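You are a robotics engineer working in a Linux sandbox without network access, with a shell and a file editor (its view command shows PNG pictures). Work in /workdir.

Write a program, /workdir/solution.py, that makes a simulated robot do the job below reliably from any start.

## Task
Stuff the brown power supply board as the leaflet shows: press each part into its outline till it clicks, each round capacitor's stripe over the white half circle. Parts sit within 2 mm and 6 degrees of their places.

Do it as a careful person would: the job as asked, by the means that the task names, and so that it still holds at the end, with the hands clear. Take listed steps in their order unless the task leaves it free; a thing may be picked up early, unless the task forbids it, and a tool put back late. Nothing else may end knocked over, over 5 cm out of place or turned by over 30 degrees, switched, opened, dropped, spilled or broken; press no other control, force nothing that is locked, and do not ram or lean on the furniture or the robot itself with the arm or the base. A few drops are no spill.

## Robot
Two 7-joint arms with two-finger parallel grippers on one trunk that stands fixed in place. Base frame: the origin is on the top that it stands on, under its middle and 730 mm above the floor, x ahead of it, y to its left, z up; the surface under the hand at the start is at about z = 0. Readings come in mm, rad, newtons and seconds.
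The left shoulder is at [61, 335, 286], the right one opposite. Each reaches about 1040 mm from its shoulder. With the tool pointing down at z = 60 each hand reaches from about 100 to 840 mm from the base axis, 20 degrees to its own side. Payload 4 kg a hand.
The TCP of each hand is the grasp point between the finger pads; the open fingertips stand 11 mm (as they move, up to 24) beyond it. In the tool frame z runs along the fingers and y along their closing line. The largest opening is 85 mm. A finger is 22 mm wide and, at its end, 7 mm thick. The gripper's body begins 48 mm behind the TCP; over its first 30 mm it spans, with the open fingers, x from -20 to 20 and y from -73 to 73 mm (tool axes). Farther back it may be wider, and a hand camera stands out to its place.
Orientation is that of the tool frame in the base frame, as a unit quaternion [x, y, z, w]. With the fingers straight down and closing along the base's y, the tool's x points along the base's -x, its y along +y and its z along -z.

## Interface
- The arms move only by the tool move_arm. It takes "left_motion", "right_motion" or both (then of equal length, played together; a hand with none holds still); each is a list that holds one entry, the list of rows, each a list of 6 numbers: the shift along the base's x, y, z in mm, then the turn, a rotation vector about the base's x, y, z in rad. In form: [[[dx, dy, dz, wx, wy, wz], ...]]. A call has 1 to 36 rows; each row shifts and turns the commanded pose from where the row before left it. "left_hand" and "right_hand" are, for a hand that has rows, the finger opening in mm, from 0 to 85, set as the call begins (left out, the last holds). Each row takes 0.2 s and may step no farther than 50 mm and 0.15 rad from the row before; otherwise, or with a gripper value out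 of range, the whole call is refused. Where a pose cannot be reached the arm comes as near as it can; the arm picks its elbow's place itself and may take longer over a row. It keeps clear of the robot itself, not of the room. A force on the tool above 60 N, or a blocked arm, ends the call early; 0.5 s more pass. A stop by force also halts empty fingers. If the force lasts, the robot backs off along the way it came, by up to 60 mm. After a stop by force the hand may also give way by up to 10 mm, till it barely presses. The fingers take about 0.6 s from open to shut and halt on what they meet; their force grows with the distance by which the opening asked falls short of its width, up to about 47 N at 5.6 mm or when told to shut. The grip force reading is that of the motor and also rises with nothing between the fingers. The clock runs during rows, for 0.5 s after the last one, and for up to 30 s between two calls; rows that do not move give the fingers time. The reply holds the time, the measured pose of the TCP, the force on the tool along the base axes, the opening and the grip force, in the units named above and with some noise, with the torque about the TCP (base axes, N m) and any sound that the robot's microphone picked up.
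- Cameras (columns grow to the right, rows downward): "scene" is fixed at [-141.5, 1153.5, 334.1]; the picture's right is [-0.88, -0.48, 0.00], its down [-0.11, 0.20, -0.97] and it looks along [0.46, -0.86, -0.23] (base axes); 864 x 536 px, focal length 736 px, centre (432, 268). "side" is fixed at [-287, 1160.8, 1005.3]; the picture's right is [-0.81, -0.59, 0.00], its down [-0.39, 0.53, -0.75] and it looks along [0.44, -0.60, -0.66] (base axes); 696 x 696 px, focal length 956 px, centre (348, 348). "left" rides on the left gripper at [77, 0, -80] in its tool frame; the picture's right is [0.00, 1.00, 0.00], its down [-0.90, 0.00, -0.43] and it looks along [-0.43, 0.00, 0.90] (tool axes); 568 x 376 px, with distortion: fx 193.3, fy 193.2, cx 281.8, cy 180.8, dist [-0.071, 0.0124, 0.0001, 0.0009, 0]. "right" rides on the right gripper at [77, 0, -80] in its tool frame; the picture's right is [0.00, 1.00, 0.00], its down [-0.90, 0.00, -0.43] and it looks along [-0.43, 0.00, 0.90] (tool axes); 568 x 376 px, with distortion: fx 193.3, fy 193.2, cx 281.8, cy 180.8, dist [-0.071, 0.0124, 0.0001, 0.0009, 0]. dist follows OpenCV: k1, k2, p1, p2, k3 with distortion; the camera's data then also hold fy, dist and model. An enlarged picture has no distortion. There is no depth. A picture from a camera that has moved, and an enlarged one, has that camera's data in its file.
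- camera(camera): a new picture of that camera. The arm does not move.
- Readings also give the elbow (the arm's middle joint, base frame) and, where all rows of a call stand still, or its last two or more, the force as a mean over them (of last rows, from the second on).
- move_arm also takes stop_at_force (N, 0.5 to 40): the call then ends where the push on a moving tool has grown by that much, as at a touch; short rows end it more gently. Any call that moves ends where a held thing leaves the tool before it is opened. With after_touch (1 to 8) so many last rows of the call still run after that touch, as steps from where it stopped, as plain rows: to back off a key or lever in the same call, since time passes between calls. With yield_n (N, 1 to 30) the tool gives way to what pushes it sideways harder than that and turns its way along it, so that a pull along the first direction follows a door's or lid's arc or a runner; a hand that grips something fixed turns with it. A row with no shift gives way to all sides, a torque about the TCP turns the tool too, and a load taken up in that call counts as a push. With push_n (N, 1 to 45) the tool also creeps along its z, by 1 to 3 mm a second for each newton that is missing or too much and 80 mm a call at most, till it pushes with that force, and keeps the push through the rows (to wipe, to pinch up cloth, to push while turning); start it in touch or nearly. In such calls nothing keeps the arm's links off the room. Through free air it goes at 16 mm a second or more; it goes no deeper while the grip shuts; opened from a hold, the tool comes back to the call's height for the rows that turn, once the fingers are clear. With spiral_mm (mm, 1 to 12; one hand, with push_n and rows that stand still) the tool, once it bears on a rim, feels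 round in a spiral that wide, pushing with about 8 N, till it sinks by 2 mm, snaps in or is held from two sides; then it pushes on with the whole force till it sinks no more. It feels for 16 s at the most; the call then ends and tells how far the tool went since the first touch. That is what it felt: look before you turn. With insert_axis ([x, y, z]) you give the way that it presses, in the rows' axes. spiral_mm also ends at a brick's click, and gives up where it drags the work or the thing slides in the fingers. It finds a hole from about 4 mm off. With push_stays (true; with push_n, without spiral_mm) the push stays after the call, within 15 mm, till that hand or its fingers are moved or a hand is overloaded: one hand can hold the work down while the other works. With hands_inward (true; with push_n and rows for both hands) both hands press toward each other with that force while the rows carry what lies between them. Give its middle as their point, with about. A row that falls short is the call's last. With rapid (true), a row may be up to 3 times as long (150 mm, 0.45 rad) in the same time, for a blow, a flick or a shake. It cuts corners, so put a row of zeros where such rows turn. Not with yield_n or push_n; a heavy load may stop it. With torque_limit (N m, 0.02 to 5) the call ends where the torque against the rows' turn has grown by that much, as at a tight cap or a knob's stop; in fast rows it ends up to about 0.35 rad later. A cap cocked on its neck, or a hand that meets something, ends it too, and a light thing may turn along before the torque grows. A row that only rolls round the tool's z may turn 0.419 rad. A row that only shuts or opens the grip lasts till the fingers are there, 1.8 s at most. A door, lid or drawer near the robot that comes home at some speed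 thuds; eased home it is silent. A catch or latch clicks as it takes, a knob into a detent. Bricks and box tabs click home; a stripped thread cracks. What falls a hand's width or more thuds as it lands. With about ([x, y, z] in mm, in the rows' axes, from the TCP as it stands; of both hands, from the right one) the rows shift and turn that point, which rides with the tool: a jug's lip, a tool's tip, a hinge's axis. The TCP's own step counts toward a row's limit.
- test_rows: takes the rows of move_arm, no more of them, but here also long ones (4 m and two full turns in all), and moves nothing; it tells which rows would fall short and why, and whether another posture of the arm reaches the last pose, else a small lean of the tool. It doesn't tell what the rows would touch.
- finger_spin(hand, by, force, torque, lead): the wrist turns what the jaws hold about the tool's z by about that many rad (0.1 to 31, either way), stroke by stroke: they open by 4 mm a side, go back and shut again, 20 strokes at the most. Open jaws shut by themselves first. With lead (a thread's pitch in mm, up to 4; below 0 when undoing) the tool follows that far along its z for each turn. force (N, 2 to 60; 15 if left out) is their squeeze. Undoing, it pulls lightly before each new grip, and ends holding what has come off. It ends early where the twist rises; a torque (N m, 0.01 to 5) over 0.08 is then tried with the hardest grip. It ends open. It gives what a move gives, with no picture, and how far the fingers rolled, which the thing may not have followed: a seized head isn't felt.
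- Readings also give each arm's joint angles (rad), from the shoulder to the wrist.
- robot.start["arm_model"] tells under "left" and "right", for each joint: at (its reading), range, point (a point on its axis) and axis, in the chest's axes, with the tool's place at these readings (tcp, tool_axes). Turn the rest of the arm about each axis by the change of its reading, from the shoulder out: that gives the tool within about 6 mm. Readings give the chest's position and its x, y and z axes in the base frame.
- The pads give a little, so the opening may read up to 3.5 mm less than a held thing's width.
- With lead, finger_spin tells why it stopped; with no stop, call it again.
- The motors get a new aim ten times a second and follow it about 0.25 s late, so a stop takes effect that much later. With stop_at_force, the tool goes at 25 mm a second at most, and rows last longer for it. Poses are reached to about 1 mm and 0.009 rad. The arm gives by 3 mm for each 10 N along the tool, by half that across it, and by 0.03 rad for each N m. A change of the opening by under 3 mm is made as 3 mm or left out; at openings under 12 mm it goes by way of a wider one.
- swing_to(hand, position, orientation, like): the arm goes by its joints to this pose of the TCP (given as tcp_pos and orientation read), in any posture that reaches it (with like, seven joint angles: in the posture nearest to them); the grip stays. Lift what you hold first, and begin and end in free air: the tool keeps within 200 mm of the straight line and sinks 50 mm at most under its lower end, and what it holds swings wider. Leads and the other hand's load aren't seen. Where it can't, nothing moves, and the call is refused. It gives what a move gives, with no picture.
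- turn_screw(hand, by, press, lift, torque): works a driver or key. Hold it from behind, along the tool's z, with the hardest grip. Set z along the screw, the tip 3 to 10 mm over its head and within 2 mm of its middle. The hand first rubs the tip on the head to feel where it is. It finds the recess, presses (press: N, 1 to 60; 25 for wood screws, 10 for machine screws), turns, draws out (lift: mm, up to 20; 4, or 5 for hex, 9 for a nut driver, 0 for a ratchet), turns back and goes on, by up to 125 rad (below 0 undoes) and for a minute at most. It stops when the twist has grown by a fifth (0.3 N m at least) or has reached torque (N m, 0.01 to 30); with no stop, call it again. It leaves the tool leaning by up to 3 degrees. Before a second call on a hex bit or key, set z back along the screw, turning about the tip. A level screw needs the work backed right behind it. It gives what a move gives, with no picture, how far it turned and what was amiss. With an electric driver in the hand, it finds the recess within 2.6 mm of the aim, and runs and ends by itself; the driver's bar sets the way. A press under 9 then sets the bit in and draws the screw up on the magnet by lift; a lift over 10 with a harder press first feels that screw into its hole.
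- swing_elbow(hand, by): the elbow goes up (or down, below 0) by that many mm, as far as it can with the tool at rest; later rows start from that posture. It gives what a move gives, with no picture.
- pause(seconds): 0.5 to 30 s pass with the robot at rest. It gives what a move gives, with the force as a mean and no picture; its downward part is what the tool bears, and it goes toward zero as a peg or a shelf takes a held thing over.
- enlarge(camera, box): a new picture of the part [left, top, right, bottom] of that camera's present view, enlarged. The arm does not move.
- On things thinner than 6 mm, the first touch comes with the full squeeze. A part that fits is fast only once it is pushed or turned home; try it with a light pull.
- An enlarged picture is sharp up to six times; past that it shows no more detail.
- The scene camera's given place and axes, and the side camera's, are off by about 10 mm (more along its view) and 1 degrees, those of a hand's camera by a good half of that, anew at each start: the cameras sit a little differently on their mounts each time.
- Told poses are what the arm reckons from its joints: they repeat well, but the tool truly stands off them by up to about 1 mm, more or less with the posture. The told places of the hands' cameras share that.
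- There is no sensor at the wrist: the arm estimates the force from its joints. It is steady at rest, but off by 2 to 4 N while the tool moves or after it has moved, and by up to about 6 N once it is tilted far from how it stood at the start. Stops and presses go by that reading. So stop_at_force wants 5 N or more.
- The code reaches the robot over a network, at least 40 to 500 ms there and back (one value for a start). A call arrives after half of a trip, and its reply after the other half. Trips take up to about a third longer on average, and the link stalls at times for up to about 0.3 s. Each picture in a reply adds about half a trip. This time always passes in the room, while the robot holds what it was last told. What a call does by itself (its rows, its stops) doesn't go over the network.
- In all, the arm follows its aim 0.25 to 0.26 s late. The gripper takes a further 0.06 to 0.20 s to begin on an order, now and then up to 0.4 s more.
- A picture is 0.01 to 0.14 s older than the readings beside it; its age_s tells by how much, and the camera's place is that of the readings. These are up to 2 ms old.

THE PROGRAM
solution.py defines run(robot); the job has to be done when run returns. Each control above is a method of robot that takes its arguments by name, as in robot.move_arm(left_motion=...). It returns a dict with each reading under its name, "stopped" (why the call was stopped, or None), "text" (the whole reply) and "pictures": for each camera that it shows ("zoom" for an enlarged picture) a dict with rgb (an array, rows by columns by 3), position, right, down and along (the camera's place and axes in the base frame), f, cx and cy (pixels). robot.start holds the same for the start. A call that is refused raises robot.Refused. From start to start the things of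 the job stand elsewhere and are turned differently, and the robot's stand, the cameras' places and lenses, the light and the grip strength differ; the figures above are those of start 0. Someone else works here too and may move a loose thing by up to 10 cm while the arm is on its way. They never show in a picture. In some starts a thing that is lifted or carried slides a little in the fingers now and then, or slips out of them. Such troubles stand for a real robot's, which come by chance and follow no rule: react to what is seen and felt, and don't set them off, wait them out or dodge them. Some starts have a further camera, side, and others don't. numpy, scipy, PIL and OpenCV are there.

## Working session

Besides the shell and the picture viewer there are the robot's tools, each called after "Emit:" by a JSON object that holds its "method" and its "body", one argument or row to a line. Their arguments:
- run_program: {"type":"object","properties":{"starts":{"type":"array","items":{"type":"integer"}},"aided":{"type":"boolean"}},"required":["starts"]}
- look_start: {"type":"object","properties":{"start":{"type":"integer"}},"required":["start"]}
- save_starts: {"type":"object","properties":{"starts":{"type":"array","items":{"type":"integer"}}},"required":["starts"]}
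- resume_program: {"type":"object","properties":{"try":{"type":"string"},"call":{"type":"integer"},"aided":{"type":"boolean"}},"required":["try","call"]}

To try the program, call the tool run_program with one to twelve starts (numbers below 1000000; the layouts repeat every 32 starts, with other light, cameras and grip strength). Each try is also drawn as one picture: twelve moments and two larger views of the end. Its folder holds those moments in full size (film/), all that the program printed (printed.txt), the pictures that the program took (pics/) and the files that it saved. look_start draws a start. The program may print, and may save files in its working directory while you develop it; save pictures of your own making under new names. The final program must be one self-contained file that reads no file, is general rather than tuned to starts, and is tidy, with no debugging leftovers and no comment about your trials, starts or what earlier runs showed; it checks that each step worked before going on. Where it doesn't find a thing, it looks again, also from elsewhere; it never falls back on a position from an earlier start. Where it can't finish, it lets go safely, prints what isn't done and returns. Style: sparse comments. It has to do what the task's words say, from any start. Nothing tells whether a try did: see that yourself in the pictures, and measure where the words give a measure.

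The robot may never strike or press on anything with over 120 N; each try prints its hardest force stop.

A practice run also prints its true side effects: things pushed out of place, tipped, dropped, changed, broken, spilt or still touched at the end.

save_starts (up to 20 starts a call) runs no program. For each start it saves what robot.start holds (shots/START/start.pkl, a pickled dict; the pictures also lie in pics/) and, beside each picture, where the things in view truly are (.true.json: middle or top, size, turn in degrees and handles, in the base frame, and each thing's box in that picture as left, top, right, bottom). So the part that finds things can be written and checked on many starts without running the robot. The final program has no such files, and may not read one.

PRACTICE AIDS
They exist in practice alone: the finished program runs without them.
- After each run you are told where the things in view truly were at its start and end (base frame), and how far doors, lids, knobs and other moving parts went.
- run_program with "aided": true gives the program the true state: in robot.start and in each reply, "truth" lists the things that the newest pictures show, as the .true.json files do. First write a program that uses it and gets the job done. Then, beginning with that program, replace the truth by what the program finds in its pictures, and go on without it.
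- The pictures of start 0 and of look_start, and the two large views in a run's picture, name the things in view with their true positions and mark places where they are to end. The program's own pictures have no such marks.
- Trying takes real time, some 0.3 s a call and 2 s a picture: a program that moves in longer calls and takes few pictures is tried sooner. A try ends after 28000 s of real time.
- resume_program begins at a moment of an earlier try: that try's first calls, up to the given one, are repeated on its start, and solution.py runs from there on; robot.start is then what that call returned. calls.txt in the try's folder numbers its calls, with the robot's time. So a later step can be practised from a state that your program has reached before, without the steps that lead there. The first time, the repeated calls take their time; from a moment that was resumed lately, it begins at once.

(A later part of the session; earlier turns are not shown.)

View /workdir/tmp/a.png

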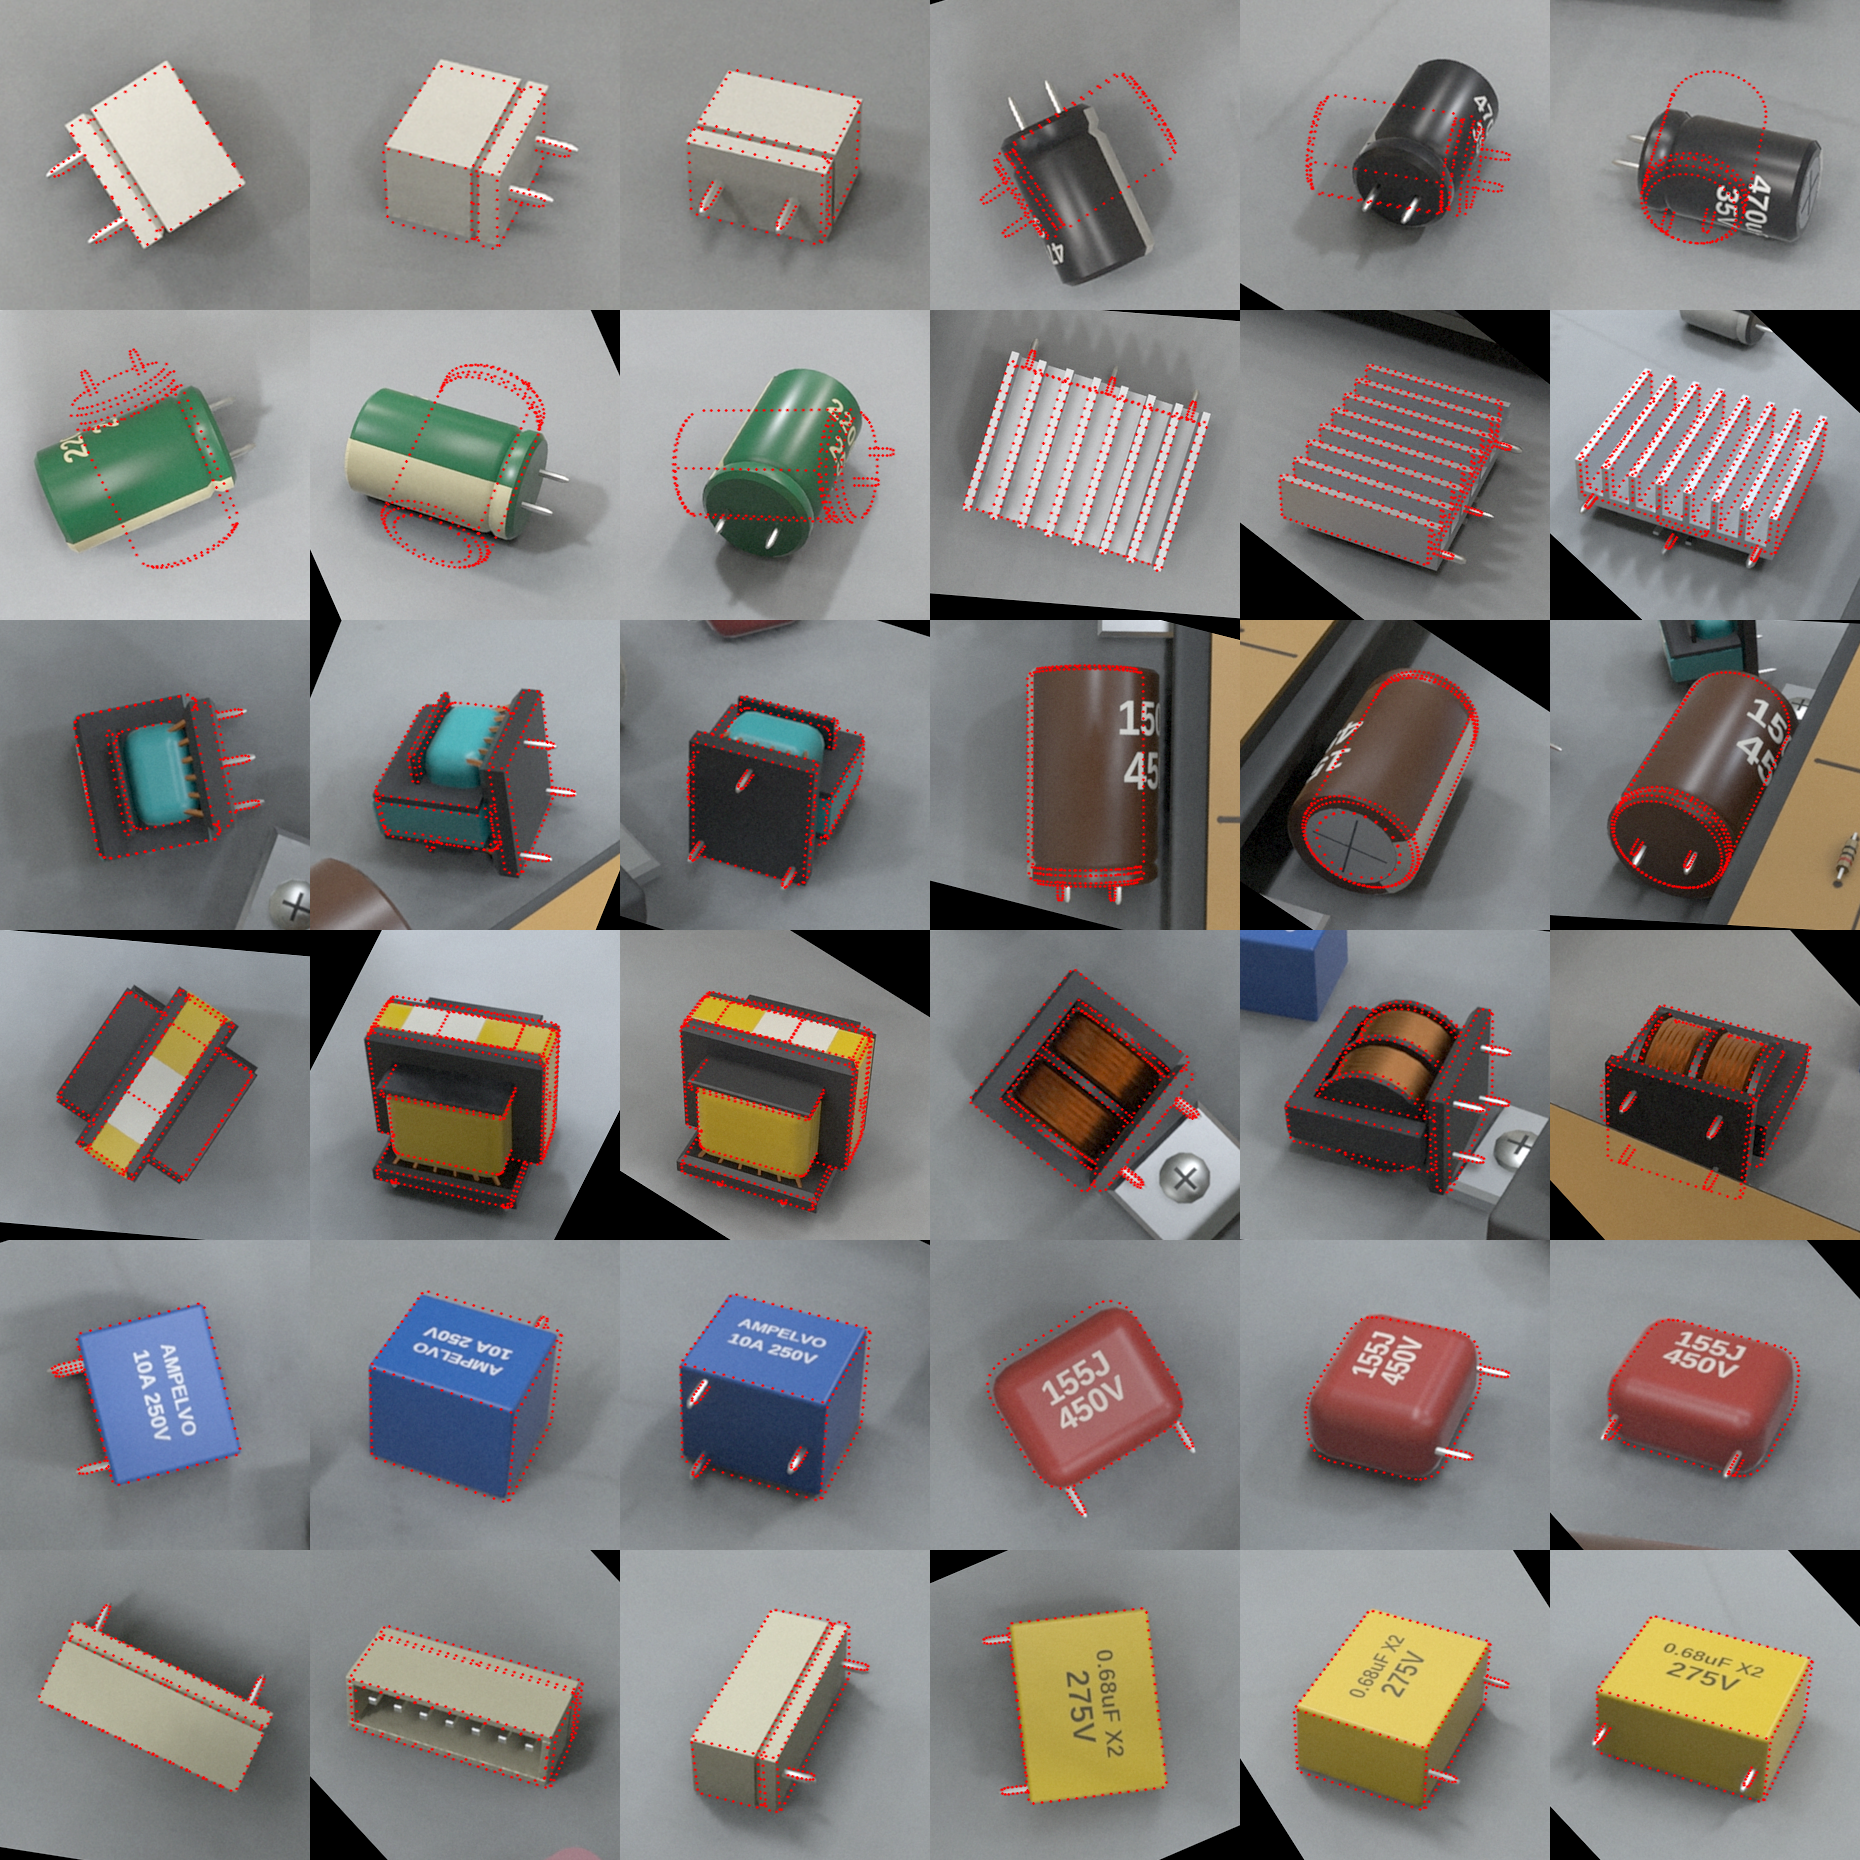

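```bash
cd /workdir && ls -la . src dev && wc -l src/*.py dev/*.py && cat src/a_geometry.py src/b_view.py
```

```text
.:
total 72
drwxr-xr-x  9 agent agent  4096 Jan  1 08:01 .
drwxr-xr-x 22 root  root   4096 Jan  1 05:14 ..
-rwxr-xr-x  1 agent agent   135 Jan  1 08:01 build.sh
drwxr-xr-x  2 agent agent  4096 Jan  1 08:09 dev
drwxr-xr-x  2 agent agent  4096 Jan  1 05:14 pics
drwxr-xr-x 28 agent agent  4096 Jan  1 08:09 runs
drwxr-xr-x 18 agent agent  4096 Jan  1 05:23 shots
-rw-r--r--  1 agent agent 31287 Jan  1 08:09 solution.py
drwxr-xr-x  2 agent agent  4096 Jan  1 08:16 src
drwxr-xr-x  3 agent agent  4096 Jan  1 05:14 start0
drwxr-xr-x  2 agent agent  4096 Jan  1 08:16 tmp

dev:
total 76
drwxr-xr-x 2 agent agent 4096 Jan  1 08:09 .
drwxr-xr-x 9 agent agent 4096 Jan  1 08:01 ..
-rw-r--r-- 1 agent agent 2432 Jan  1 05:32 base0.py
-rw-r--r-- 1 agent agent 4196 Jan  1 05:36 base1.py
-rw-r--r-- 1 agent agent 2678 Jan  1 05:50 base2.py
-rw-r--r-- 1 agent agent 1077 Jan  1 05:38 holes0.py
-rw-r--r-- 1 agent agent 6460 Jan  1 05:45 holes1.py
-rw-r--r-- 1 agent agent  385 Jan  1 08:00 hooks.py
-rw-r--r-- 1 agent agent 2839 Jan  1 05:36 kin.py
-rw-r--r-- 1 agent agent 1156 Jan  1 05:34 mont.py
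-rw-r--r-- 1 agent agent 1635 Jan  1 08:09 run_models.py
-rw-r--r-- 1 agent agent 1592 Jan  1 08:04 run_survey.py
-rw-r--r-- 1 agent agent  908 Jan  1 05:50 t1.py
-rw-r--r-- 1 agent agent  847 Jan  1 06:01 t2.py
-rw-r--r-- 1 agent agent 1019 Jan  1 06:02 t3.py
-rw-r--r-- 1 agent agent 1742 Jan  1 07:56 u.py
-rw-r--r-- 1 agent agent 1867 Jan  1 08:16 v.py

src:
total 68
drwxr-xr-x 2 agent agent  4096 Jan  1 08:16 .
drwxr-xr-x 9 agent agent  4096 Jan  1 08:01 ..
-rw-r--r-- 1 agent agent  7885 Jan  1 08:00 a_geometry.py
-rw-r--r-- 1 agent agent  1017 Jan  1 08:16 b_view.py
-rw-r--r-- 1 agent agent 10606 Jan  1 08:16 c_parts.py
-rw-r--r-- 1 agent agent  8840 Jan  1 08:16 c_zfit.py
-rw-r--r-- 1 agent agent 12506 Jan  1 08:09 d_rig.py
-rw-r--r-- 1 agent agent  6790 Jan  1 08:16 e_board.py
  198 src/a_geometry.py
   25 src/b_view.py
  179 src/c_parts.py
  155 src/c_zfit.py
  245 src/d_rig.py
  131 src/e_board.py
   44 dev/base0.py
   69 dev/base1.py
   52 dev/base2.py
   17 dev/holes0.py
  110 dev/holes1.py
   17 dev/hooks.py
   82 dev/kin.py
   24 dev/mont.py
   20 dev/run_models.py
   31 dev/run_survey.py
   12 dev/t1.py
   13 dev/t2.py
   20 dev/t3.py
   29 dev/u.py
   35 dev/v.py
 1508 total
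"""Stuffs the brown power supply board. Lengths are in mm, poses are 4 x 4 matrices."""
import itertools

import cv2
import numpy as np
from scipy.optimize import least_squares
from scipy.sparse.csgraph import dijkstra
from scipy.spatial import ConvexHull
from scipy.spatial.transform import Rotation as Rot

X, Y, Z = np.eye(3)
HANDS = ('left', 'right')
OTHER = {'left': 'right', 'right': 'left'}
RANDOM = np.random.default_rng(1)
norm = np.linalg.norm


class Trouble(Exception):
    """A step did not work."""


def rot(v):
    return Rot.from_rotvec(v).as_matrix()


def rotvec(R):
    return Rot.from_matrix(R).as_rotvec()


def frame(R=None, p=(0, 0, 0)):
    R, p = np.eye(3) if R is None else np.asarray(R), np.asarray(p)
    T = np.zeros(np.broadcast_shapes(R.shape[:-2], p.shape[:-1]) + (4, 4))
    T[..., :3, :3], T[..., :3, 3], T[..., 3, 3] = R, p, 1
    return T


def shift(x=0, y=0, z=0):
    return frame(None, [x, y, z])


def turn(axis, degrees):
    return frame(rot(np.multiply.outer(np.radians(degrees), axis)))


def inv(T):
    R = np.swapaxes(T[..., :3, :3], -1, -2)
    return frame(R, -(R @ T[..., :3, 3:])[..., 0])


def apply(T, P):
    at = T[:3, 3] if T.ndim == 2 else T[..., None, :3, 3]
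    return np.asarray(P) @ np.swapaxes(T[..., :3, :3], -1, -2) + at


def unit(v):
    v = np.asarray(v, float)
    return v / np.maximum(norm(v, axis=-1, keepdims=True), 1e-12)


def aimed(z, y, p=(0, 0, 0)):
    z = unit(z)
    x = unit(np.cross(y, z))
    return frame(np.stack([x, np.cross(z, x), z], -1), p)


def nudged(T, v, about=(0, 0, 0)):
    """T shifted by v[:3] and turned by the rotation vector v[3:] about one of its own points."""
    v = np.asarray(v)
    R = rot(v[..., 3:]) @ T[..., :3, :3]
    return frame(R, T[..., :3, 3] + v[..., :3] + (T[..., :3, :3] - R) @ np.asarray(about, float))


def apart(A, B):
    """Distance and angle in degrees between two poses."""
    return norm(A[:3, 3] - B[:3, 3]), np.degrees(norm(rotvec(A[:3, :3] @ B[:3, :3].T)))


def between(A, B, share):
    step = np.r_[B[:3, 3] - A[:3, 3], rotvec(B[:3, :3] @ A[:3, :3].T)]
    return nudged(A, np.multiply.outer(share, step))


def grid(*axes):
    return np.stack(np.meshgrid(*axes, indexing='ij'), -1).reshape(-1, len(axes))


class Solid:
    """A box given by its ranges in a frame, its edges along z rounded by a radius."""

    def __init__(self, x, y, z, pose=np.eye(4), radius=0):
        ranges = np.array([(-r, r) if np.isscalar(r) else sorted(r) for r in (x, y, z)], float)
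        self.half, self.radius = np.ptp(ranges, axis=1) / 2, radius
        self.pose = pose @ shift(*ranges.mean(1))
        self.back = inv(self.pose)

    def moved(self, T, grow=0):
        return Solid(*(self.half + grow), T @ self.pose, self.radius and self.radius + grow)

    def distance(self, P):
        q = np.abs(apply(self.back, P)) - self.half
        d = outside(q[..., 0] + self.radius, q[..., 1] + self.radius) - self.radius
        return outside(d, q[..., 2])

    def points(self, step):
        P = grid(*[np.linspace(-h, h, int(np.ceil(2 * h / step)) + 1) for h in self.half])
        P = P[(np.abs(P) > self.half - 1e-6).any(1)]
        over = np.maximum(np.abs(P[:, :2]) - self.half[:2] + self.radius, 0)
        P[:, :2] -= np.sign(P[:, :2]) * unit(over) * np.maximum(norm(over, axis=1, keepdims=True) - self.radius, 0)
        return apply(self.pose, P)

    def entry(self, eye, rays):
        """Where the rays from the eye enter the box, in ray lengths; infinite if they miss it."""
        start, rays = apply(self.back, eye), rays @ self.back[:3, :3].T + 1e-9
        near, far = ((np.sign(rays) * side * self.half - start) / rays for side in (-1, 1))
        near, far = near.max(-1), far.min(-1)
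        return np.where((near < far) & (far > 0), near, np.inf)


def outside(a, b):
    return np.hypot(np.maximum(a, 0), np.maximum(b, 0)) + np.minimum(np.maximum(a, b), 0)


def clearance(solids, P, most=60):
    flat = P.reshape(-1, 3)
    middle, reach = (flat.min(0) + flat.max(0)) / 2, norm(np.ptp(flat, axis=0)) / 2
    gap = np.full(len(flat), float(most))
    for solid in solids:
        if solid.distance(middle) < reach + most:
            gap = np.minimum(gap, solid.distance(flat))
    return gap.reshape(P.shape[:-1])


class Chain:
    """The kinematics of one arm."""

    def __init__(self, model, chest):
        self.at = np.array(model['at'])
        self.low, self.high = np.array(model['range']).T
        self.point = np.array(model['point']) + chest
        self.axis = unit(model['axis'])
        axes = Rot.from_matrix(np.array(model['tool_axes']).T).as_matrix()
        self.tcp = frame(axes, np.array(model['tcp']) + chest)
        self.skew = [np.cross(np.eye(3), a) for a in self.axis]
        self.straight, P, A = (a[0] for a in self.forward(np.zeros(7)))
        self.sign, self.shoulder = np.sign(A.sum(1)), np.r_[P[0, :2], P[1, 2]]
        self.links = np.diff([P[1, 2], P[3, 2], P[5, 2], self.straight[2, 3]])

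    def forward(self, Q):
        Q = np.atleast_2d(Q) - self.at
        R, t = np.tile(np.eye(3), (len(Q), 1, 1)), np.zeros((len(Q), 3))
        sin, cos = np.sin(Q)[..., None, None], np.cos(Q)[..., None, None]
        points, axes = [], []
        for j, K in enumerate(self.skew):
            points.append(R @ self.point[j] + t)
            axes.append(R @ self.axis[j])
            R = R @ (np.eye(3) + sin[:, j] * K + (1 - cos[:, j]) * (K @ K))
            t = points[-1] - R @ self.point[j]
        return frame(R, t) @ self.tcp, np.stack(points, 1), np.stack(axes, 1)

    def solve(self, goals, seeds, margin=0.08, rounds=30):
        goals = np.reshape(goals, (-1, 4, 4))
        low, high = self.low + margin, self.high - margin
        Q = np.clip(np.broadcast_to(seeds, (len(goals), 7)), low, high)
        for _ in range(rounds):
            T, P, A = self.forward(Q)
            angle = rotvec(goals[:, :3, :3] @ T[:, :3, :3].transpose(0, 2, 1))
            error = np.hstack([(goals[:, :3, 3] - T[:, :3, 3]) / 300, angle])
            if np.abs(error).max() < 1e-4:
                break
            J = np.concatenate([np.cross(A, T[:, None, :3, 3] - P) / 300, A], 2)
            for _ in range(2):
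                step = (J @ np.linalg.solve(J.transpose(0, 2, 1) @ J + 2e-3 * np.eye(6), error[..., None]))[..., 0]
                J = J * ~(((Q <= low) & (step < 0)) | ((Q >= high) & (step > 0)))[..., None]
            Q = np.clip(Q + step / np.maximum(1, 2 * np.abs(step).max(1, keepdims=True)), low, high)
        return Q, np.abs(error).max(1) < 2e-3

    def guesses(self, goals, swivels):
        """Rough postures for each goal, for each swivel of the elbow and both ways of bending the wrist."""
        upper, fore, hand = self.links
        reach = goals[:, :3, 3] - hand * goals[:, :3, 2] - self.shoulder
        bend = np.arccos(np.clip(((reach ** 2).sum(1) - upper ** 2 - fore ** 2) / (2 * upper * fore), -1, 1))
        lean = np.arctan2(np.hypot(*reach.T[:2]), reach[:, 2]) - np.arctan2(fore * np.sin(bend), upper + fore * np.cos(bend))
        heading = np.arctan2(reach[:, 1], reach[:, 0])
        found = []
        for swivel in swivels:
            R = rot(unit(reach) * swivel) @ rot(np.outer(heading, Z)) @ rot(np.outer(lean, Y))
            one, two = euler(R)
            first = np.where(np.abs(one[:, 2:]) < np.pi / 2, one, two)
            R = (R @ rot(np.outer(bend, Y))).transpose(0, 2, 1) @ goals[:, :3, :3] @ self.straight[:3, :3].T
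            found += [np.c_[first, bend, last] * self.sign for last in euler(R)]
        return np.stack(found, 1)


def euler(R):
    """Both sets of z, y, z angles of rotations."""
    a = np.stack([np.arctan2(R[:, 1, 2], R[:, 0, 2]), np.arccos(np.clip(R[:, 2, 2], -1, 1)),
                  np.arctan2(R[:, 2, 1], -R[:, 2, 0])], 1)
    return a, (a * [1, -1, 1] + [2 * np.pi, np.pi, 2 * np.pi]) % (2 * np.pi) - np.pi


# Pictures

class View:
    """A picture with the lens and the pose of its camera."""
    white = np.ones(3)

    def __init__(self, rgb, f, centre, pose, distortion=None):
        self.rgb, self.f, self.centre, self.pose = rgb, f, np.array(centre), pose
        self.k = (0, 0) if distortion is None else distortion[:2]

    def pixels(self, P):
        P = apply(inv(self.pose), P)
        xy = P[..., :2] / np.maximum(P[..., 2:], 1e-3)
        if self.k[0]:
            r2 = np.minimum((xy ** 2).sum(-1, keepdims=True), 6)
            xy = xy * (1 + self.k[0] * r2 + self.k[1] * r2 ** 2)
        return xy * self.f + self.centre

    def flat(self, plane, xs, ys):
        """The picture as it lies on a plane, rows along the plane's x, and which of it was seen."""
        uv = self.pixels(apply(plane, grid(xs, ys, [0]))).reshape(len(xs), len(ys), 2).astype('f4')
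        seen = ((uv > 1) & (uv < np.array(self.rgb.shape[1::-1]) - 2)).all(2)
        return cv2.remap(self.rgb, uv, None, cv2.INTER_CUBIC), seen
```

```bash
cd /workdir && cat src/c_parts.py src/c_zfit.py
```

```text
# The parts. Each stands on the origin of its own frame as it does on the board, pins down, stripe toward -y.

PIN = 4.0
# Per colour: hue in degrees and its tolerance, range of saturation, range of brightness.
COLOURS = {
    'red': (5, 14, 0.55, 2.5, 20, 255), 'yellow': (58, 13, 0.5, 3, 40, 255), 'blue': (215, 22, 0.45, 2.5, 25, 255),
    'green': (138, 24, 0.35, 2, 20, 255), 'teal': (178, 20, 0.3, 2, 30, 255), 'copper': (33, 12, 0.5, 2.5, 20, 200),
    'brown': (22, 16, 0.25, 0.95, 15, 130), 'cream': (62, 24, 0.1, 0.5, 70, 255), 'white': (0, 999, 0, 0.25, 110, 255),
    'dark': (0, 999, 0, 0.22, 0, 75), 'metal': (0, 999, 0, 0.18, 55, 255), 'pink': (350, 25, 0.15, 0.7, 60, 255),
    'any': (0, 999, 0, 9, 0, 255)}
NAMES = list(COLOURS)


def spans(*ranges):
    return [(-r, r) if np.isscalar(r) else r for r in ranges]


def box(x, y, z, radius=0):
    corners = grid(*[(low + radius, high - radius) for low, high in spans(x, y, z)])
    if not radius:
        return corners
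    ball = unit(grid(*[(0, 1, 2)] * 3)[1:])
    ball = np.unique(ball.round(6), axis=0)
    return np.vstack([c + radius * ball * s for c, s in zip(corners, grid(*[(-1, 1)] * 3))])


def lathe(profile, angles=np.arange(0, 360, 15), at=(0, 0)):
    a = np.radians(angles)
    return np.vstack([np.c_[at[0] + r * np.sin(a), at[1] - r * np.cos(a), np.full(len(a), z)] for r, z in profile])


def bevelled(x, y, z, bevel):
    return np.vstack([box(x, y, (z[0], z[1] - bevel)), box(x - bevel, y, z)])


class Piece:
    """A convex piece of one colour, with points on its faces and along its edges."""

    def __init__(self, colour, corners, weight=1.0):
        self.colour, self.weight, self.corners = NAMES.index(colour), weight, corners
        hull = ConvexHull(corners)
        self.planes = np.unique(hull.equations.round(4) + 0.0, axis=0)
        normals, triangles = hull.equations[:, :3], corners[hull.simplices]
        area = norm(np.cross(*(triangles[:, 1:] - triangles[:, :1]).transpose(1, 0, 2)), axis=1) / 2
        count = int(np.clip(area.sum() / 3, 12, 500))
        picks = np.searchsorted(np.cumsum(area), (np.arange(count) + 0.5) * area.sum() / count)
        P = (triangles[picks] * RANDOM.dirichlet([1, 1, 1], count)[..., None]).sum(1)
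        self.faces = np.c_[P, normals[picks], np.tile([area.sum() / count, self.colour], (count, 1))]
        i, k = np.nonzero(hull.neighbors > np.arange(len(area))[:, None])
        j = hull.neighbors[i, k]
        i, j, k = (v[(normals[i] * normals[j]).sum(1) < 0.9999] for v in (i, j, k))
        a, b = triangles[i, (k + 1) % 3], triangles[i, (k + 2) % 3]
        length = norm(b - a, axis=1)
        counts = np.where(length > 0.3, np.ceil(length / max(1.3 / weight, length.max() / 40)), 0).astype(int)
        e = np.repeat(np.arange(len(a)), counts)
        share = np.concatenate([(np.arange(n) + 0.5) / n for n in counts])
        self.edges = np.c_[a[e] + share[:, None] * (b - a)[e], unit(b - a)[e], normals[i][e], normals[j][e],
                           weight * length[e] / counts[e], np.full(len(e), self.colour)]

    def depth(self, P):
        return -(P @ self.planes[:, :3].T + self.planes[:, 3]).max(-1)

    def hides(self, P, toward):
        room, rate = -(P @ self.planes[:, :3].T + self.planes[:, 3] + 0.12), self.planes[:, :3] @ toward + 1e-7
        leave = (room[:, rate > 0] / rate[rate > 0]).min(1)
        return leave > np.maximum((room[:, rate < 0] / rate[rate < 0]).max(1), 0.05)


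class Shape:
    """A rigid thing made of convex pieces."""

    def __init__(self, pieces):
        self.pieces, self.aspects = [Piece(*p) for p in pieces], {}
        faces, edges = (np.vstack([getattr(p, key) for p in self.pieces]) for key in ('faces', 'edges'))
        buried = [np.max([p.depth(P[:, :3]) for p in self.pieces], 0) > 0.1 for P in (faces, edges)]
        self.faces, edges = faces[~buried[0]], edges[~buried[1]]
        angle = np.radians(np.arange(15, 360, 30))[:, None, None]
        ring = edges[:, :3] + 0.25 * (np.cos(angle) * edges[:, 6:9] + np.sin(angle) * np.cross(edges[:, 3:6], edges[:, 6:9]))
        filled = np.any([(p.depth(ring) > 0) & (edges[:, 13] == p.colour) for p in self.pieces], 0).sum(0)
        sharp = (edges[:, 6:9] * edges[:, 9:12]).sum(1) < 0.75
        self.edges = edges[~(sharp & (filled == 6)) & (filled < 11)]
        corners = np.vstack([p.corners for p in self.pieces])
        self.hull = corners[ConvexHull(corners).vertices]
        self.middle = (corners.min(0) * [1, 1, 0] + corners.max(0)) / 2
        self.reach = norm(self.hull - self.middle, axis=1).max()

    def aspect(self, toward, fineness):
        """What shows from a direction: face points (place, area, colour) and edge points (place, way, outward, length, colour)."""
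        key = tuple(np.round(unit(toward) * fineness))
        if key not in self.aspects:
            d, faces, edges = unit(key), self.faces, self.edges
            faces = faces[faces[:, 3:6] @ d > 0.15]
            one, two = edges[:, 6:9] @ d, edges[:, 9:12] @ d
            rim, sharp = one * two <= 0, (edges[:, 6:9] * edges[:, 9:12]).sum(1) < 0.75
            length = edges[:, 12] * norm(np.cross(edges[:, 3:6], d), axis=1) * np.where(rim, 1, 0.5)
            edges = np.c_[edges[:, :6], edges[:, 6:9] + edges[:, 9:12], length, edges[:, 13]]
            edges = edges[(rim | sharp) & (np.maximum(one, two) > 0) & (np.abs(edges[:, 3:6] @ d) < 0.9)]
            faces = np.c_[faces[:, :3], faces[:, 6] * (faces[:, 3:6] @ d), faces[:, 7]]
            P = np.vstack([faces[:, :3], edges[:, :3]])
            shown = ~np.any([p.hides(P, d) for p in self.pieces], 0)
            self.aspects[key] = faces[shown[:len(faces)]], edges[shown[len(faces):]]
        return self.aspects[key]


def header(colour, x, a=2.0, b=2.7):
    return [(colour, box(x, 5, (0, a))), (colour, box(x - 0.5, 4.5, (a, b)), 0.01), (colour, box(x, 5, (b, 12))),
            ('any', box(x - 0.9, 4.1, (12, 12.15)), 0.5)]


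def can(colour, stripe, r, height, ring=2.0, neck=3.0, wide=30, disc=0.72, bevel=0.7):
    arc = np.linspace(-wide, wide, 5)
    return [(colour, lathe([(r - bevel, 0), (r, bevel), (r, ring)])), (colour, lathe([(r - 0.6, ring), (r - 0.6, neck)]), 0.01),
            (colour, lathe([(r, neck), (r, height - bevel), (r - bevel, height)])),
            (stripe, lathe([(r + 0.15, neck), (r + 0.15, height - bevel)], arc)),
            ('metal', lathe([(disc * r, height), (disc * r, height + 0.15)]), 0.6)]


def transformer(tape, bx, by, bz, cx, cy, top, ty, wx, wy, w0, w1, fx, fy, f1, l0, l1, bevel=1.0, r=1.5):
    return [('dark', box(bx, by, (0, bz))), ('dark', bevelled(cx - 0.15, cy, (bz, top - 0.15), bevel)),
            (tape, bevelled(cx, ty, (bz, top), bevel)), (tape, box(wx, wy, (w0, w1), r)),
            ('dark', box(fx, fy, (w1, f1))), ('white', box((l0, l1), ty, (top, top + 0.15)))]


def choke(bx=10.5, bz=2.0, cy=3.5, inner=9.3, under=21.0, mid=12.0, coil=8.3, flange=9.0, cheek=8.2, end=9.2, part=0.5):
    def drum(r, x0, x1):
        return lathe([(r, x0), (r, x1)])[:, [2, 1, 0]] + mid * Z
    return [('dark', box(bx, 9, (0, bz))), ('dark', box(12.5, cy, (under, 24))),
            ('dark', box((inner, 12.5), cy, (bz, under))), ('dark', box((-12.5, -inner), cy, (bz, under))),
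            ('copper', drum(coil, -cheek, cheek)), ('dark', drum(flange, -part, part)),
            ('dark', drum(flange, cheek, end)), ('dark', drum(flange, -end, -cheek))]


def heat_sink(x=20.0, y0=-1.0, y1=1.5, y2=9.0, top=30.0, fin=1.4, tx=5.0, ty=-5.5, t0=3.0, t1=15.0):
    fins = [('metal', box((a, a + fin), (y1, y2), (0, top)), 0.7) for a in np.linspace(-x, x - fin, 8)]
    return [('metal', box(x, (y0, y1), (0, top))), ('dark', box(tx, (ty, y0), (t0, t1)))] + fins


class Kind(Shape):
    """A kind of part, with the block that the fingers feel of it and the ways that it can rest."""

    def __init__(self, name, key, pins, pieces):
        legs = [('any', lathe([(0.5, 0), (0.5, 0.8 - PIN), (0.2, -PIN)], np.arange(0, 360, 30), p), 2.0) for p in pins]
        super().__init__(pieces + legs)
        self.name, self.key, self.pins, self.round = name, key, np.array(pins, float), 'round' in name
        body = np.vstack([p[1] for p in pieces])
        self.low, self.high = body.min(0), body.max(0)
        self.size = self.high - self.low
        self.block = Solid(*zip(self.low, self.high), radius=self.size[0] / 2 * self.round)
        self.solids = [self.block] + [Solid(0.6, 0.6, (-PIN, 0), shift(*p)) for p in pins]


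def make_kinds():
    return {
        'relay': Kind('blue relay', 'blue', [(-7, 0), (6, 6), (6, -6)], [('blue', box(9.5, 8, (0, 16)))]),
        'long': Kind('long cream header', 'cream', [(12, 0), (-12, 0)], header('cream', 15)),
        'short': Kind('short white header', 'white', [(4, 0), (-4, 0)], header('white', 7)),
        'red': Kind('red dipped capacitor', 'red', [(8.75, 0), (-8.75, 0)], [('red', box(11.5, 6, (0, 20), 4))]),
        'yellow': Kind('yellow block capacitor', 'yellow', [(11.25, 0), (-11.25, 0)], [('yellow', box(13, 6, (0, 20)))]),
        'green': Kind('green round capacitor', 'green', [(0, 3.75), (0, -3.75)], can('green', 'cream', 8, 26)),
        'black': Kind('black round capacitor', 'dark', [(0, 2.5), (0, -2.5)], can('dark', 'white', 6.25, 20)),
        'choke': Kind('copper line choke', 'copper', grid((6.5, -6.5), (5, -5)), choke()),
        'large': Kind('large yellow transformer', 'yellow', [(7, 13), (-7, 13), (12, -13), (-12, -13)],
                      transformer('yellow', 14, 16, 3, 17.5, 6, 30, 4, 11.5, 13.5, 5, 22, 12, 14.5, 22.8, -4, 11)),
        'teal': Kind('small teal transformer', 'teal', [(0, 7.5), (7, -7.5), (-7, -7.5)],
                     transformer('teal', 8.5, 10, 2.5, 10.5, 4, 20, 2.6, 7, 8.5, 4, 14, 7.3, 9, 14.8, -2.5, 6.5)),
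        'brown': Kind('big brown round capacitor', 'brown', [(0, 5), (0, -5)], can('brown', 'white', 11, 40)),
        'sink': Kind('finned heat sink', 'metal', [(17, 0), (-17, 0), (0, -4)], heat_sink())}


KINDS = make_kinds()
# The leaflet's steps in their order: kind and place on the board.
SLOTS = [('relay', -104, 6), ('long', 97, -60), ('short', -108, 58),
         ('red', -102, -52), ('red', -18, -52), ('yellow', -72, 58), ('yellow', -66, 6),
         ('green', 68, 18), ('green', 103, 18), ('green', 103, -18), ('black', 68, -18), ('black', 55, -56),
         ('choke', -31, 56), ('choke', -26, 6), ('large', 23, 3), ('teal', 20, -52),
         ('brown', -60, -50), ('sink', 23, 58), ('sink', 86, 58)]
HOLES = np.array([(x + a, y + b, 0) for key, x, y in SLOTS for a, b in KINDS[key].pins])


# Fitting shapes to pictures

def hues(rgb, white):
    r, g, b = np.log(rgb / white + 8, dtype='f4').transpose(2, 0, 1)
    u, v = r - (g + b) / 2, 0.866 * (g - b)
    return np.degrees(np.arctan2(v, u)), np.hypot(u, v), rgb.mean(2, dtype='f4')


def likeness(colour, hue, saturation, brightness):
    mean, spread, low, high, dim, bright = COLOURS[colour]
    miss = (np.maximum(np.abs((hue - mean + 180) % 360 - 180) - spread, 0) / 10) ** 2
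    miss += (np.maximum(np.maximum(low - saturation, saturation - high), 0) / (0.04 + 0.2 * low)) ** 2
    miss += (np.maximum(np.maximum(dim - brightness, brightness - bright), 0) / 22) ** 2
    return np.exp(-miss)


def sample(image, uv, nearest=False):
    flat = uv.reshape(-1, uv.shape[-2], 2).astype('f4')
    out = cv2.remap(image, flat, None, cv2.INTER_NEAREST if nearest else cv2.INTER_LINEAR)
    return out.reshape(uv.shape[:-1] + image.shape[2:])


class Chip(View):
    """A cut-out of a picture, aimed at a point, at a given number of pixels per mm there."""

    def __init__(self, view, target, reach, scale, solids=()):
        eye = view.pose[:3, 3]
        far = norm(target - eye)
        self.scale = min(scale, 1.3 * view.f / far)
        half = int(reach * self.scale)
        super().__init__(None, self.scale * far, (half, half), aimed(target - eye, view.pose[:3, 1], eye))
        steps = np.arange(-half, half + 1) / self.f
        rays = grid(steps, steps, [1])[:, [1, 0, 2]].reshape(len(steps), -1, 3) @ self.pose[:3, :3].T
        uv = view.pixels(eye + rays).astype('f4')
        blur = 0.4 * view.f / self.f
        rgb = view.rgb.astype('f4')
        self.rgb = cv2.remap(cv2.GaussianBlur(rgb, (0, 0), blur) if blur > 0.45 else rgb, uv, None, cv2.INTER_LINEAR,
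                             borderMode=cv2.BORDER_REPLICATE)
        few = np.linspace(0, 2 * half, 90).round().astype(int)
        depth = np.full((90, 90), 1e4)
        for solid in solids:
            if solid.distance(np.linspace(eye, target, 12)).min() < 1.5 * reach:
                depth = np.minimum(depth, solid.entry(eye, rays[few][:, few]))
        self.depth = cv2.erode(cv2.resize(depth.astype('f4'), uv.shape[:2], interpolation=cv2.INTER_NEAREST_EXACT), np.ones((5, 5)))
        self.depth[((uv < 3) | (uv > np.array(view.rgb.shape[1::-1]) - 4)).any(2)] = 0
        self.hues = hues(cv2.GaussianBlur(self.rgb, (0, 0), 0.8), view.white)
        self.colours, self.known = np.zeros((len(NAMES),) + self.depth.shape, 'f4'), set()
        log = cv2.GaussianBlur(np.log(self.rgb + 20), (0, 0), 0.7)
        gx, gy = (cv2.Sobel(log, -1, a, b, scale=1 / 8) for a, b in ((1, 0), (0, 1)))
        xx, yy, xy = ((a * b).mean(2) for a, b in ((gx, gx), (gy, gy), (gx, gy)))
        self.faint = max(0.018 ** 2, 6 * np.median((xx + yy)[self.depth > 0]) if self.depth.any() else 0)
        self.tensor = np.dstack([xx + yy, xx - yy, 2 * xy])

    def colour(self, index, uv):
        for i in set(np.unique(index)) - self.known:
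            self.colours[i] = likeness(NAMES[i], *self.hues)
            self.known.add(i)
        uv = np.clip(uv + 0.5, 0, len(self.depth) - 1).astype(int)
        return self.colours[index, uv[..., 1], uv[..., 0]]

    def shows(self, P, uv):
        return sample(self.depth, uv, nearest=True) > (P - self.pose[:3, 3]) @ self.pose[:3, 2] - 2

    def aspect(self, shape, T, fineness):
        return shape.aspect((self.pose[:3, 3] - apply(T, shape.middle)) @ T[:3, :3], fineness)

    def contours(self, shape, T, sigma):
        """Looks for edges across the shape's own: their points, pixel normals, weights, evidence and offsets in mm."""
        edges = self.aspect(shape, T, 9 if sigma < 0.6 else 4)[1]
        edges = edges[::1 + len(edges) // (500 if sigma < 0.6 else 160)]
        P = apply(T, edges[:, :3])
        uv, ahead, out = self.pixels(np.array([P, P + edges[:, 3:6] @ T[:3, :3].T, P + edges[:, 6:9] @ T[:3, :3].T]))
        n = unit((ahead - uv)[:, ::-1] * [1, -1])
        n *= np.where(((out - uv) * n).sum(1, keepdims=True) < 0, -1, 1)
        sigma = max(sigma, 0.8 / self.scale)
        steps = np.arange(-int(2.5 * sigma * self.scale + 1.5), int(2.5 * sigma * self.scale + 1.5) + 1)
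        line = uv[:, None] + steps[:, None] * n[:, None]
        total, a, b = np.moveaxis(sample(self.tensor, line), 2, 0)
        across = np.sqrt(np.maximum(total + a * (n[:, :1] ** 2 - n[:, 1:] ** 2) + b * 2 * n[:, :1] * n[:, 1:], 0) / 2)
        strength = np.maximum(4 * across ** 2 - 3 * total, 0) / (total + self.faint)
        before, at, after = across[:, :-2], across[:, 1:-1], across[:, 2:]
        offset = (steps[1:-1] + vertex(before, at, after)) / self.scale
        inside = self.colour(edges[:, 10:].astype(int), line[:, 1:-1] - max(1.5, 0.5 * self.scale) * n[:, None])
        evidence = ((at >= before) & (at > after)) * strength[:, 1:-1] * (0.35 + 0.65 * inside)
        evidence *= np.exp(-offset ** 2 / (2 * sigma ** 2))
        offset = (evidence ** 2 * offset).sum(1) / ((evidence ** 2).sum(1) + 1e-9)
        return P, n, edges[:, 9] / edges[:, 9].sum(), self.shows(P, uv), evidence.max(1), offset


def vertex(before, at, after):
    return np.clip(0.5 * (after - before) / np.maximum(2 * at - before - after, 1e-9), -1, 1)


def thinned(points, weights, count):
    return points[np.searchsorted(np.cumsum(weights), (np.arange(count) + 0.5) * weights.sum() / count)]


def sweep(shape, chips, poses, shifts):
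    """Scores each pose under each shift roughly, and gives the best shift of each, best first."""
    total = 0
    for chip in chips:
        aspects = [chip.aspect(shape, T, 3) for T in poses]
        few = {id(a): (thinned(a[0], a[0][:, 3], 40), thinned(a[1], a[1][:, 9], 60)) for a in {id(a): a for a in aspects}.values()}
        faces, edges = (np.array([few[id(a)][i] for a in aspects]) for i in (0, 1))
        middle = apply(poses[0], shape.middle)
        moves = (chip.pixels(middle + shifts) - chip.pixels(middle)).astype('f4')[:, None]
        P = apply(poses, np.hstack([faces[..., :3], edges[..., :3]]))
        uv = chip.pixels(P)
        way = unit(chip.pixels(apply(poses, edges[..., :3] + edges[..., 3:6])) - uv[:, 40:]).astype('f4')[:, None]
        uv = np.clip(uv.astype('f4')[:, None] + moves + 0.5, 0, len(chip.depth) - 1).astype('i4')
        at = uv[..., 1] * len(chip.depth) + uv[..., 0]
        shown = chip.depth.take(at) > ((P - chip.pose[:3, 3]) @ chip.pose[:3, 2] - 4)[:, None]
        index = faces[:, None, :, 4].astype('i4')
        chip.colour(index, np.zeros(2))
        colour = chip.colours.take(at[..., :40] + index * chip.depth.size)
        lines = cv2.GaussianBlur(chip.tensor[..., 1:] / (chip.tensor[..., :1] + 2 * chip.faint), (0, 0), 0.8 * chip.scale)
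        edge = (lines[..., 0].take(at[..., 40:]) * (way[..., 1] ** 2 - way[..., 0] ** 2)
                - lines[..., 1].take(at[..., 40:]) * 2 * way[..., 0] * way[..., 1])
        total = total + ((colour - 0.4) * shown[..., :40]).mean(2) + 1.5 * (edge * shown[..., 40:]).mean(2)
    order = np.argsort(-total.max(1))
    return frame(None, shifts[total.argmax(1)[order]]) @ poses[order]


def refine(shape, chips, T, sigmas, stiffness=np.zeros(6), anchor=None):
    """Draws a pose to the edges in the pictures; stiffness ties it to the anchor, per mm and per 0.1 rad."""
    anchor, scale = T if anchor is None else anchor, np.r_[1, 1, 1, 0.1, 0.1, 0.1]
    for sigma in sigmas:
        middle = apply(T, shape.middle)
        away = np.r_[middle - apply(anchor, shape.middle), rotvec(T[:3, :3] @ anchor[:3, :3].T)] / scale
        H, g = np.diag(stiffness + 0.002 * sigma), -stiffness * away
        for chip in chips:
            P, n, weight, shown, evidence, offset = chip.contours(shape, T, sigma)
            rays = unit(P - chip.pose[:3, 3])
            n = n @ chip.pose[:3, :2].T
            n -= rays * (n * rays).sum(1, keepdims=True)
            J, weight = np.c_[n, np.cross(P - middle, n)] * scale, weight * shown * evidence
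            H, g = H + (J.T * weight) @ J, g + J.T @ (weight * offset)
        T = nudged(T, np.linalg.solve(H, g) * scale, shape.middle)
    return T


def judge(shape, chips, T, sigma=0.3):
    """A score to rank poses by, and how well edges and colours agree where they show, and how much shows."""
    rows = []
    for chip in chips:
        _, _, length, shown, evidence, _ = chip.contours(shape, T, sigma)
        faces = chip.aspect(shape, T, 9)[0]
        P = apply(T, faces[:, :3])
        uv = chip.pixels(P)
        area = faces[:, 3] / faces[:, 3].sum() * chip.shows(P, uv)
        rows.append([length * shown @ evidence, length @ shown, area @ chip.colour(faces[:, 4].astype(int), uv), area.sum()])
    edge, length, colour, area = np.mean(rows, 0)
    return edge - 0.2 * length + 0.5 * (colour - 0.6 * area), edge / (length + 1e-3), colour / (area + 1e-3), length
```

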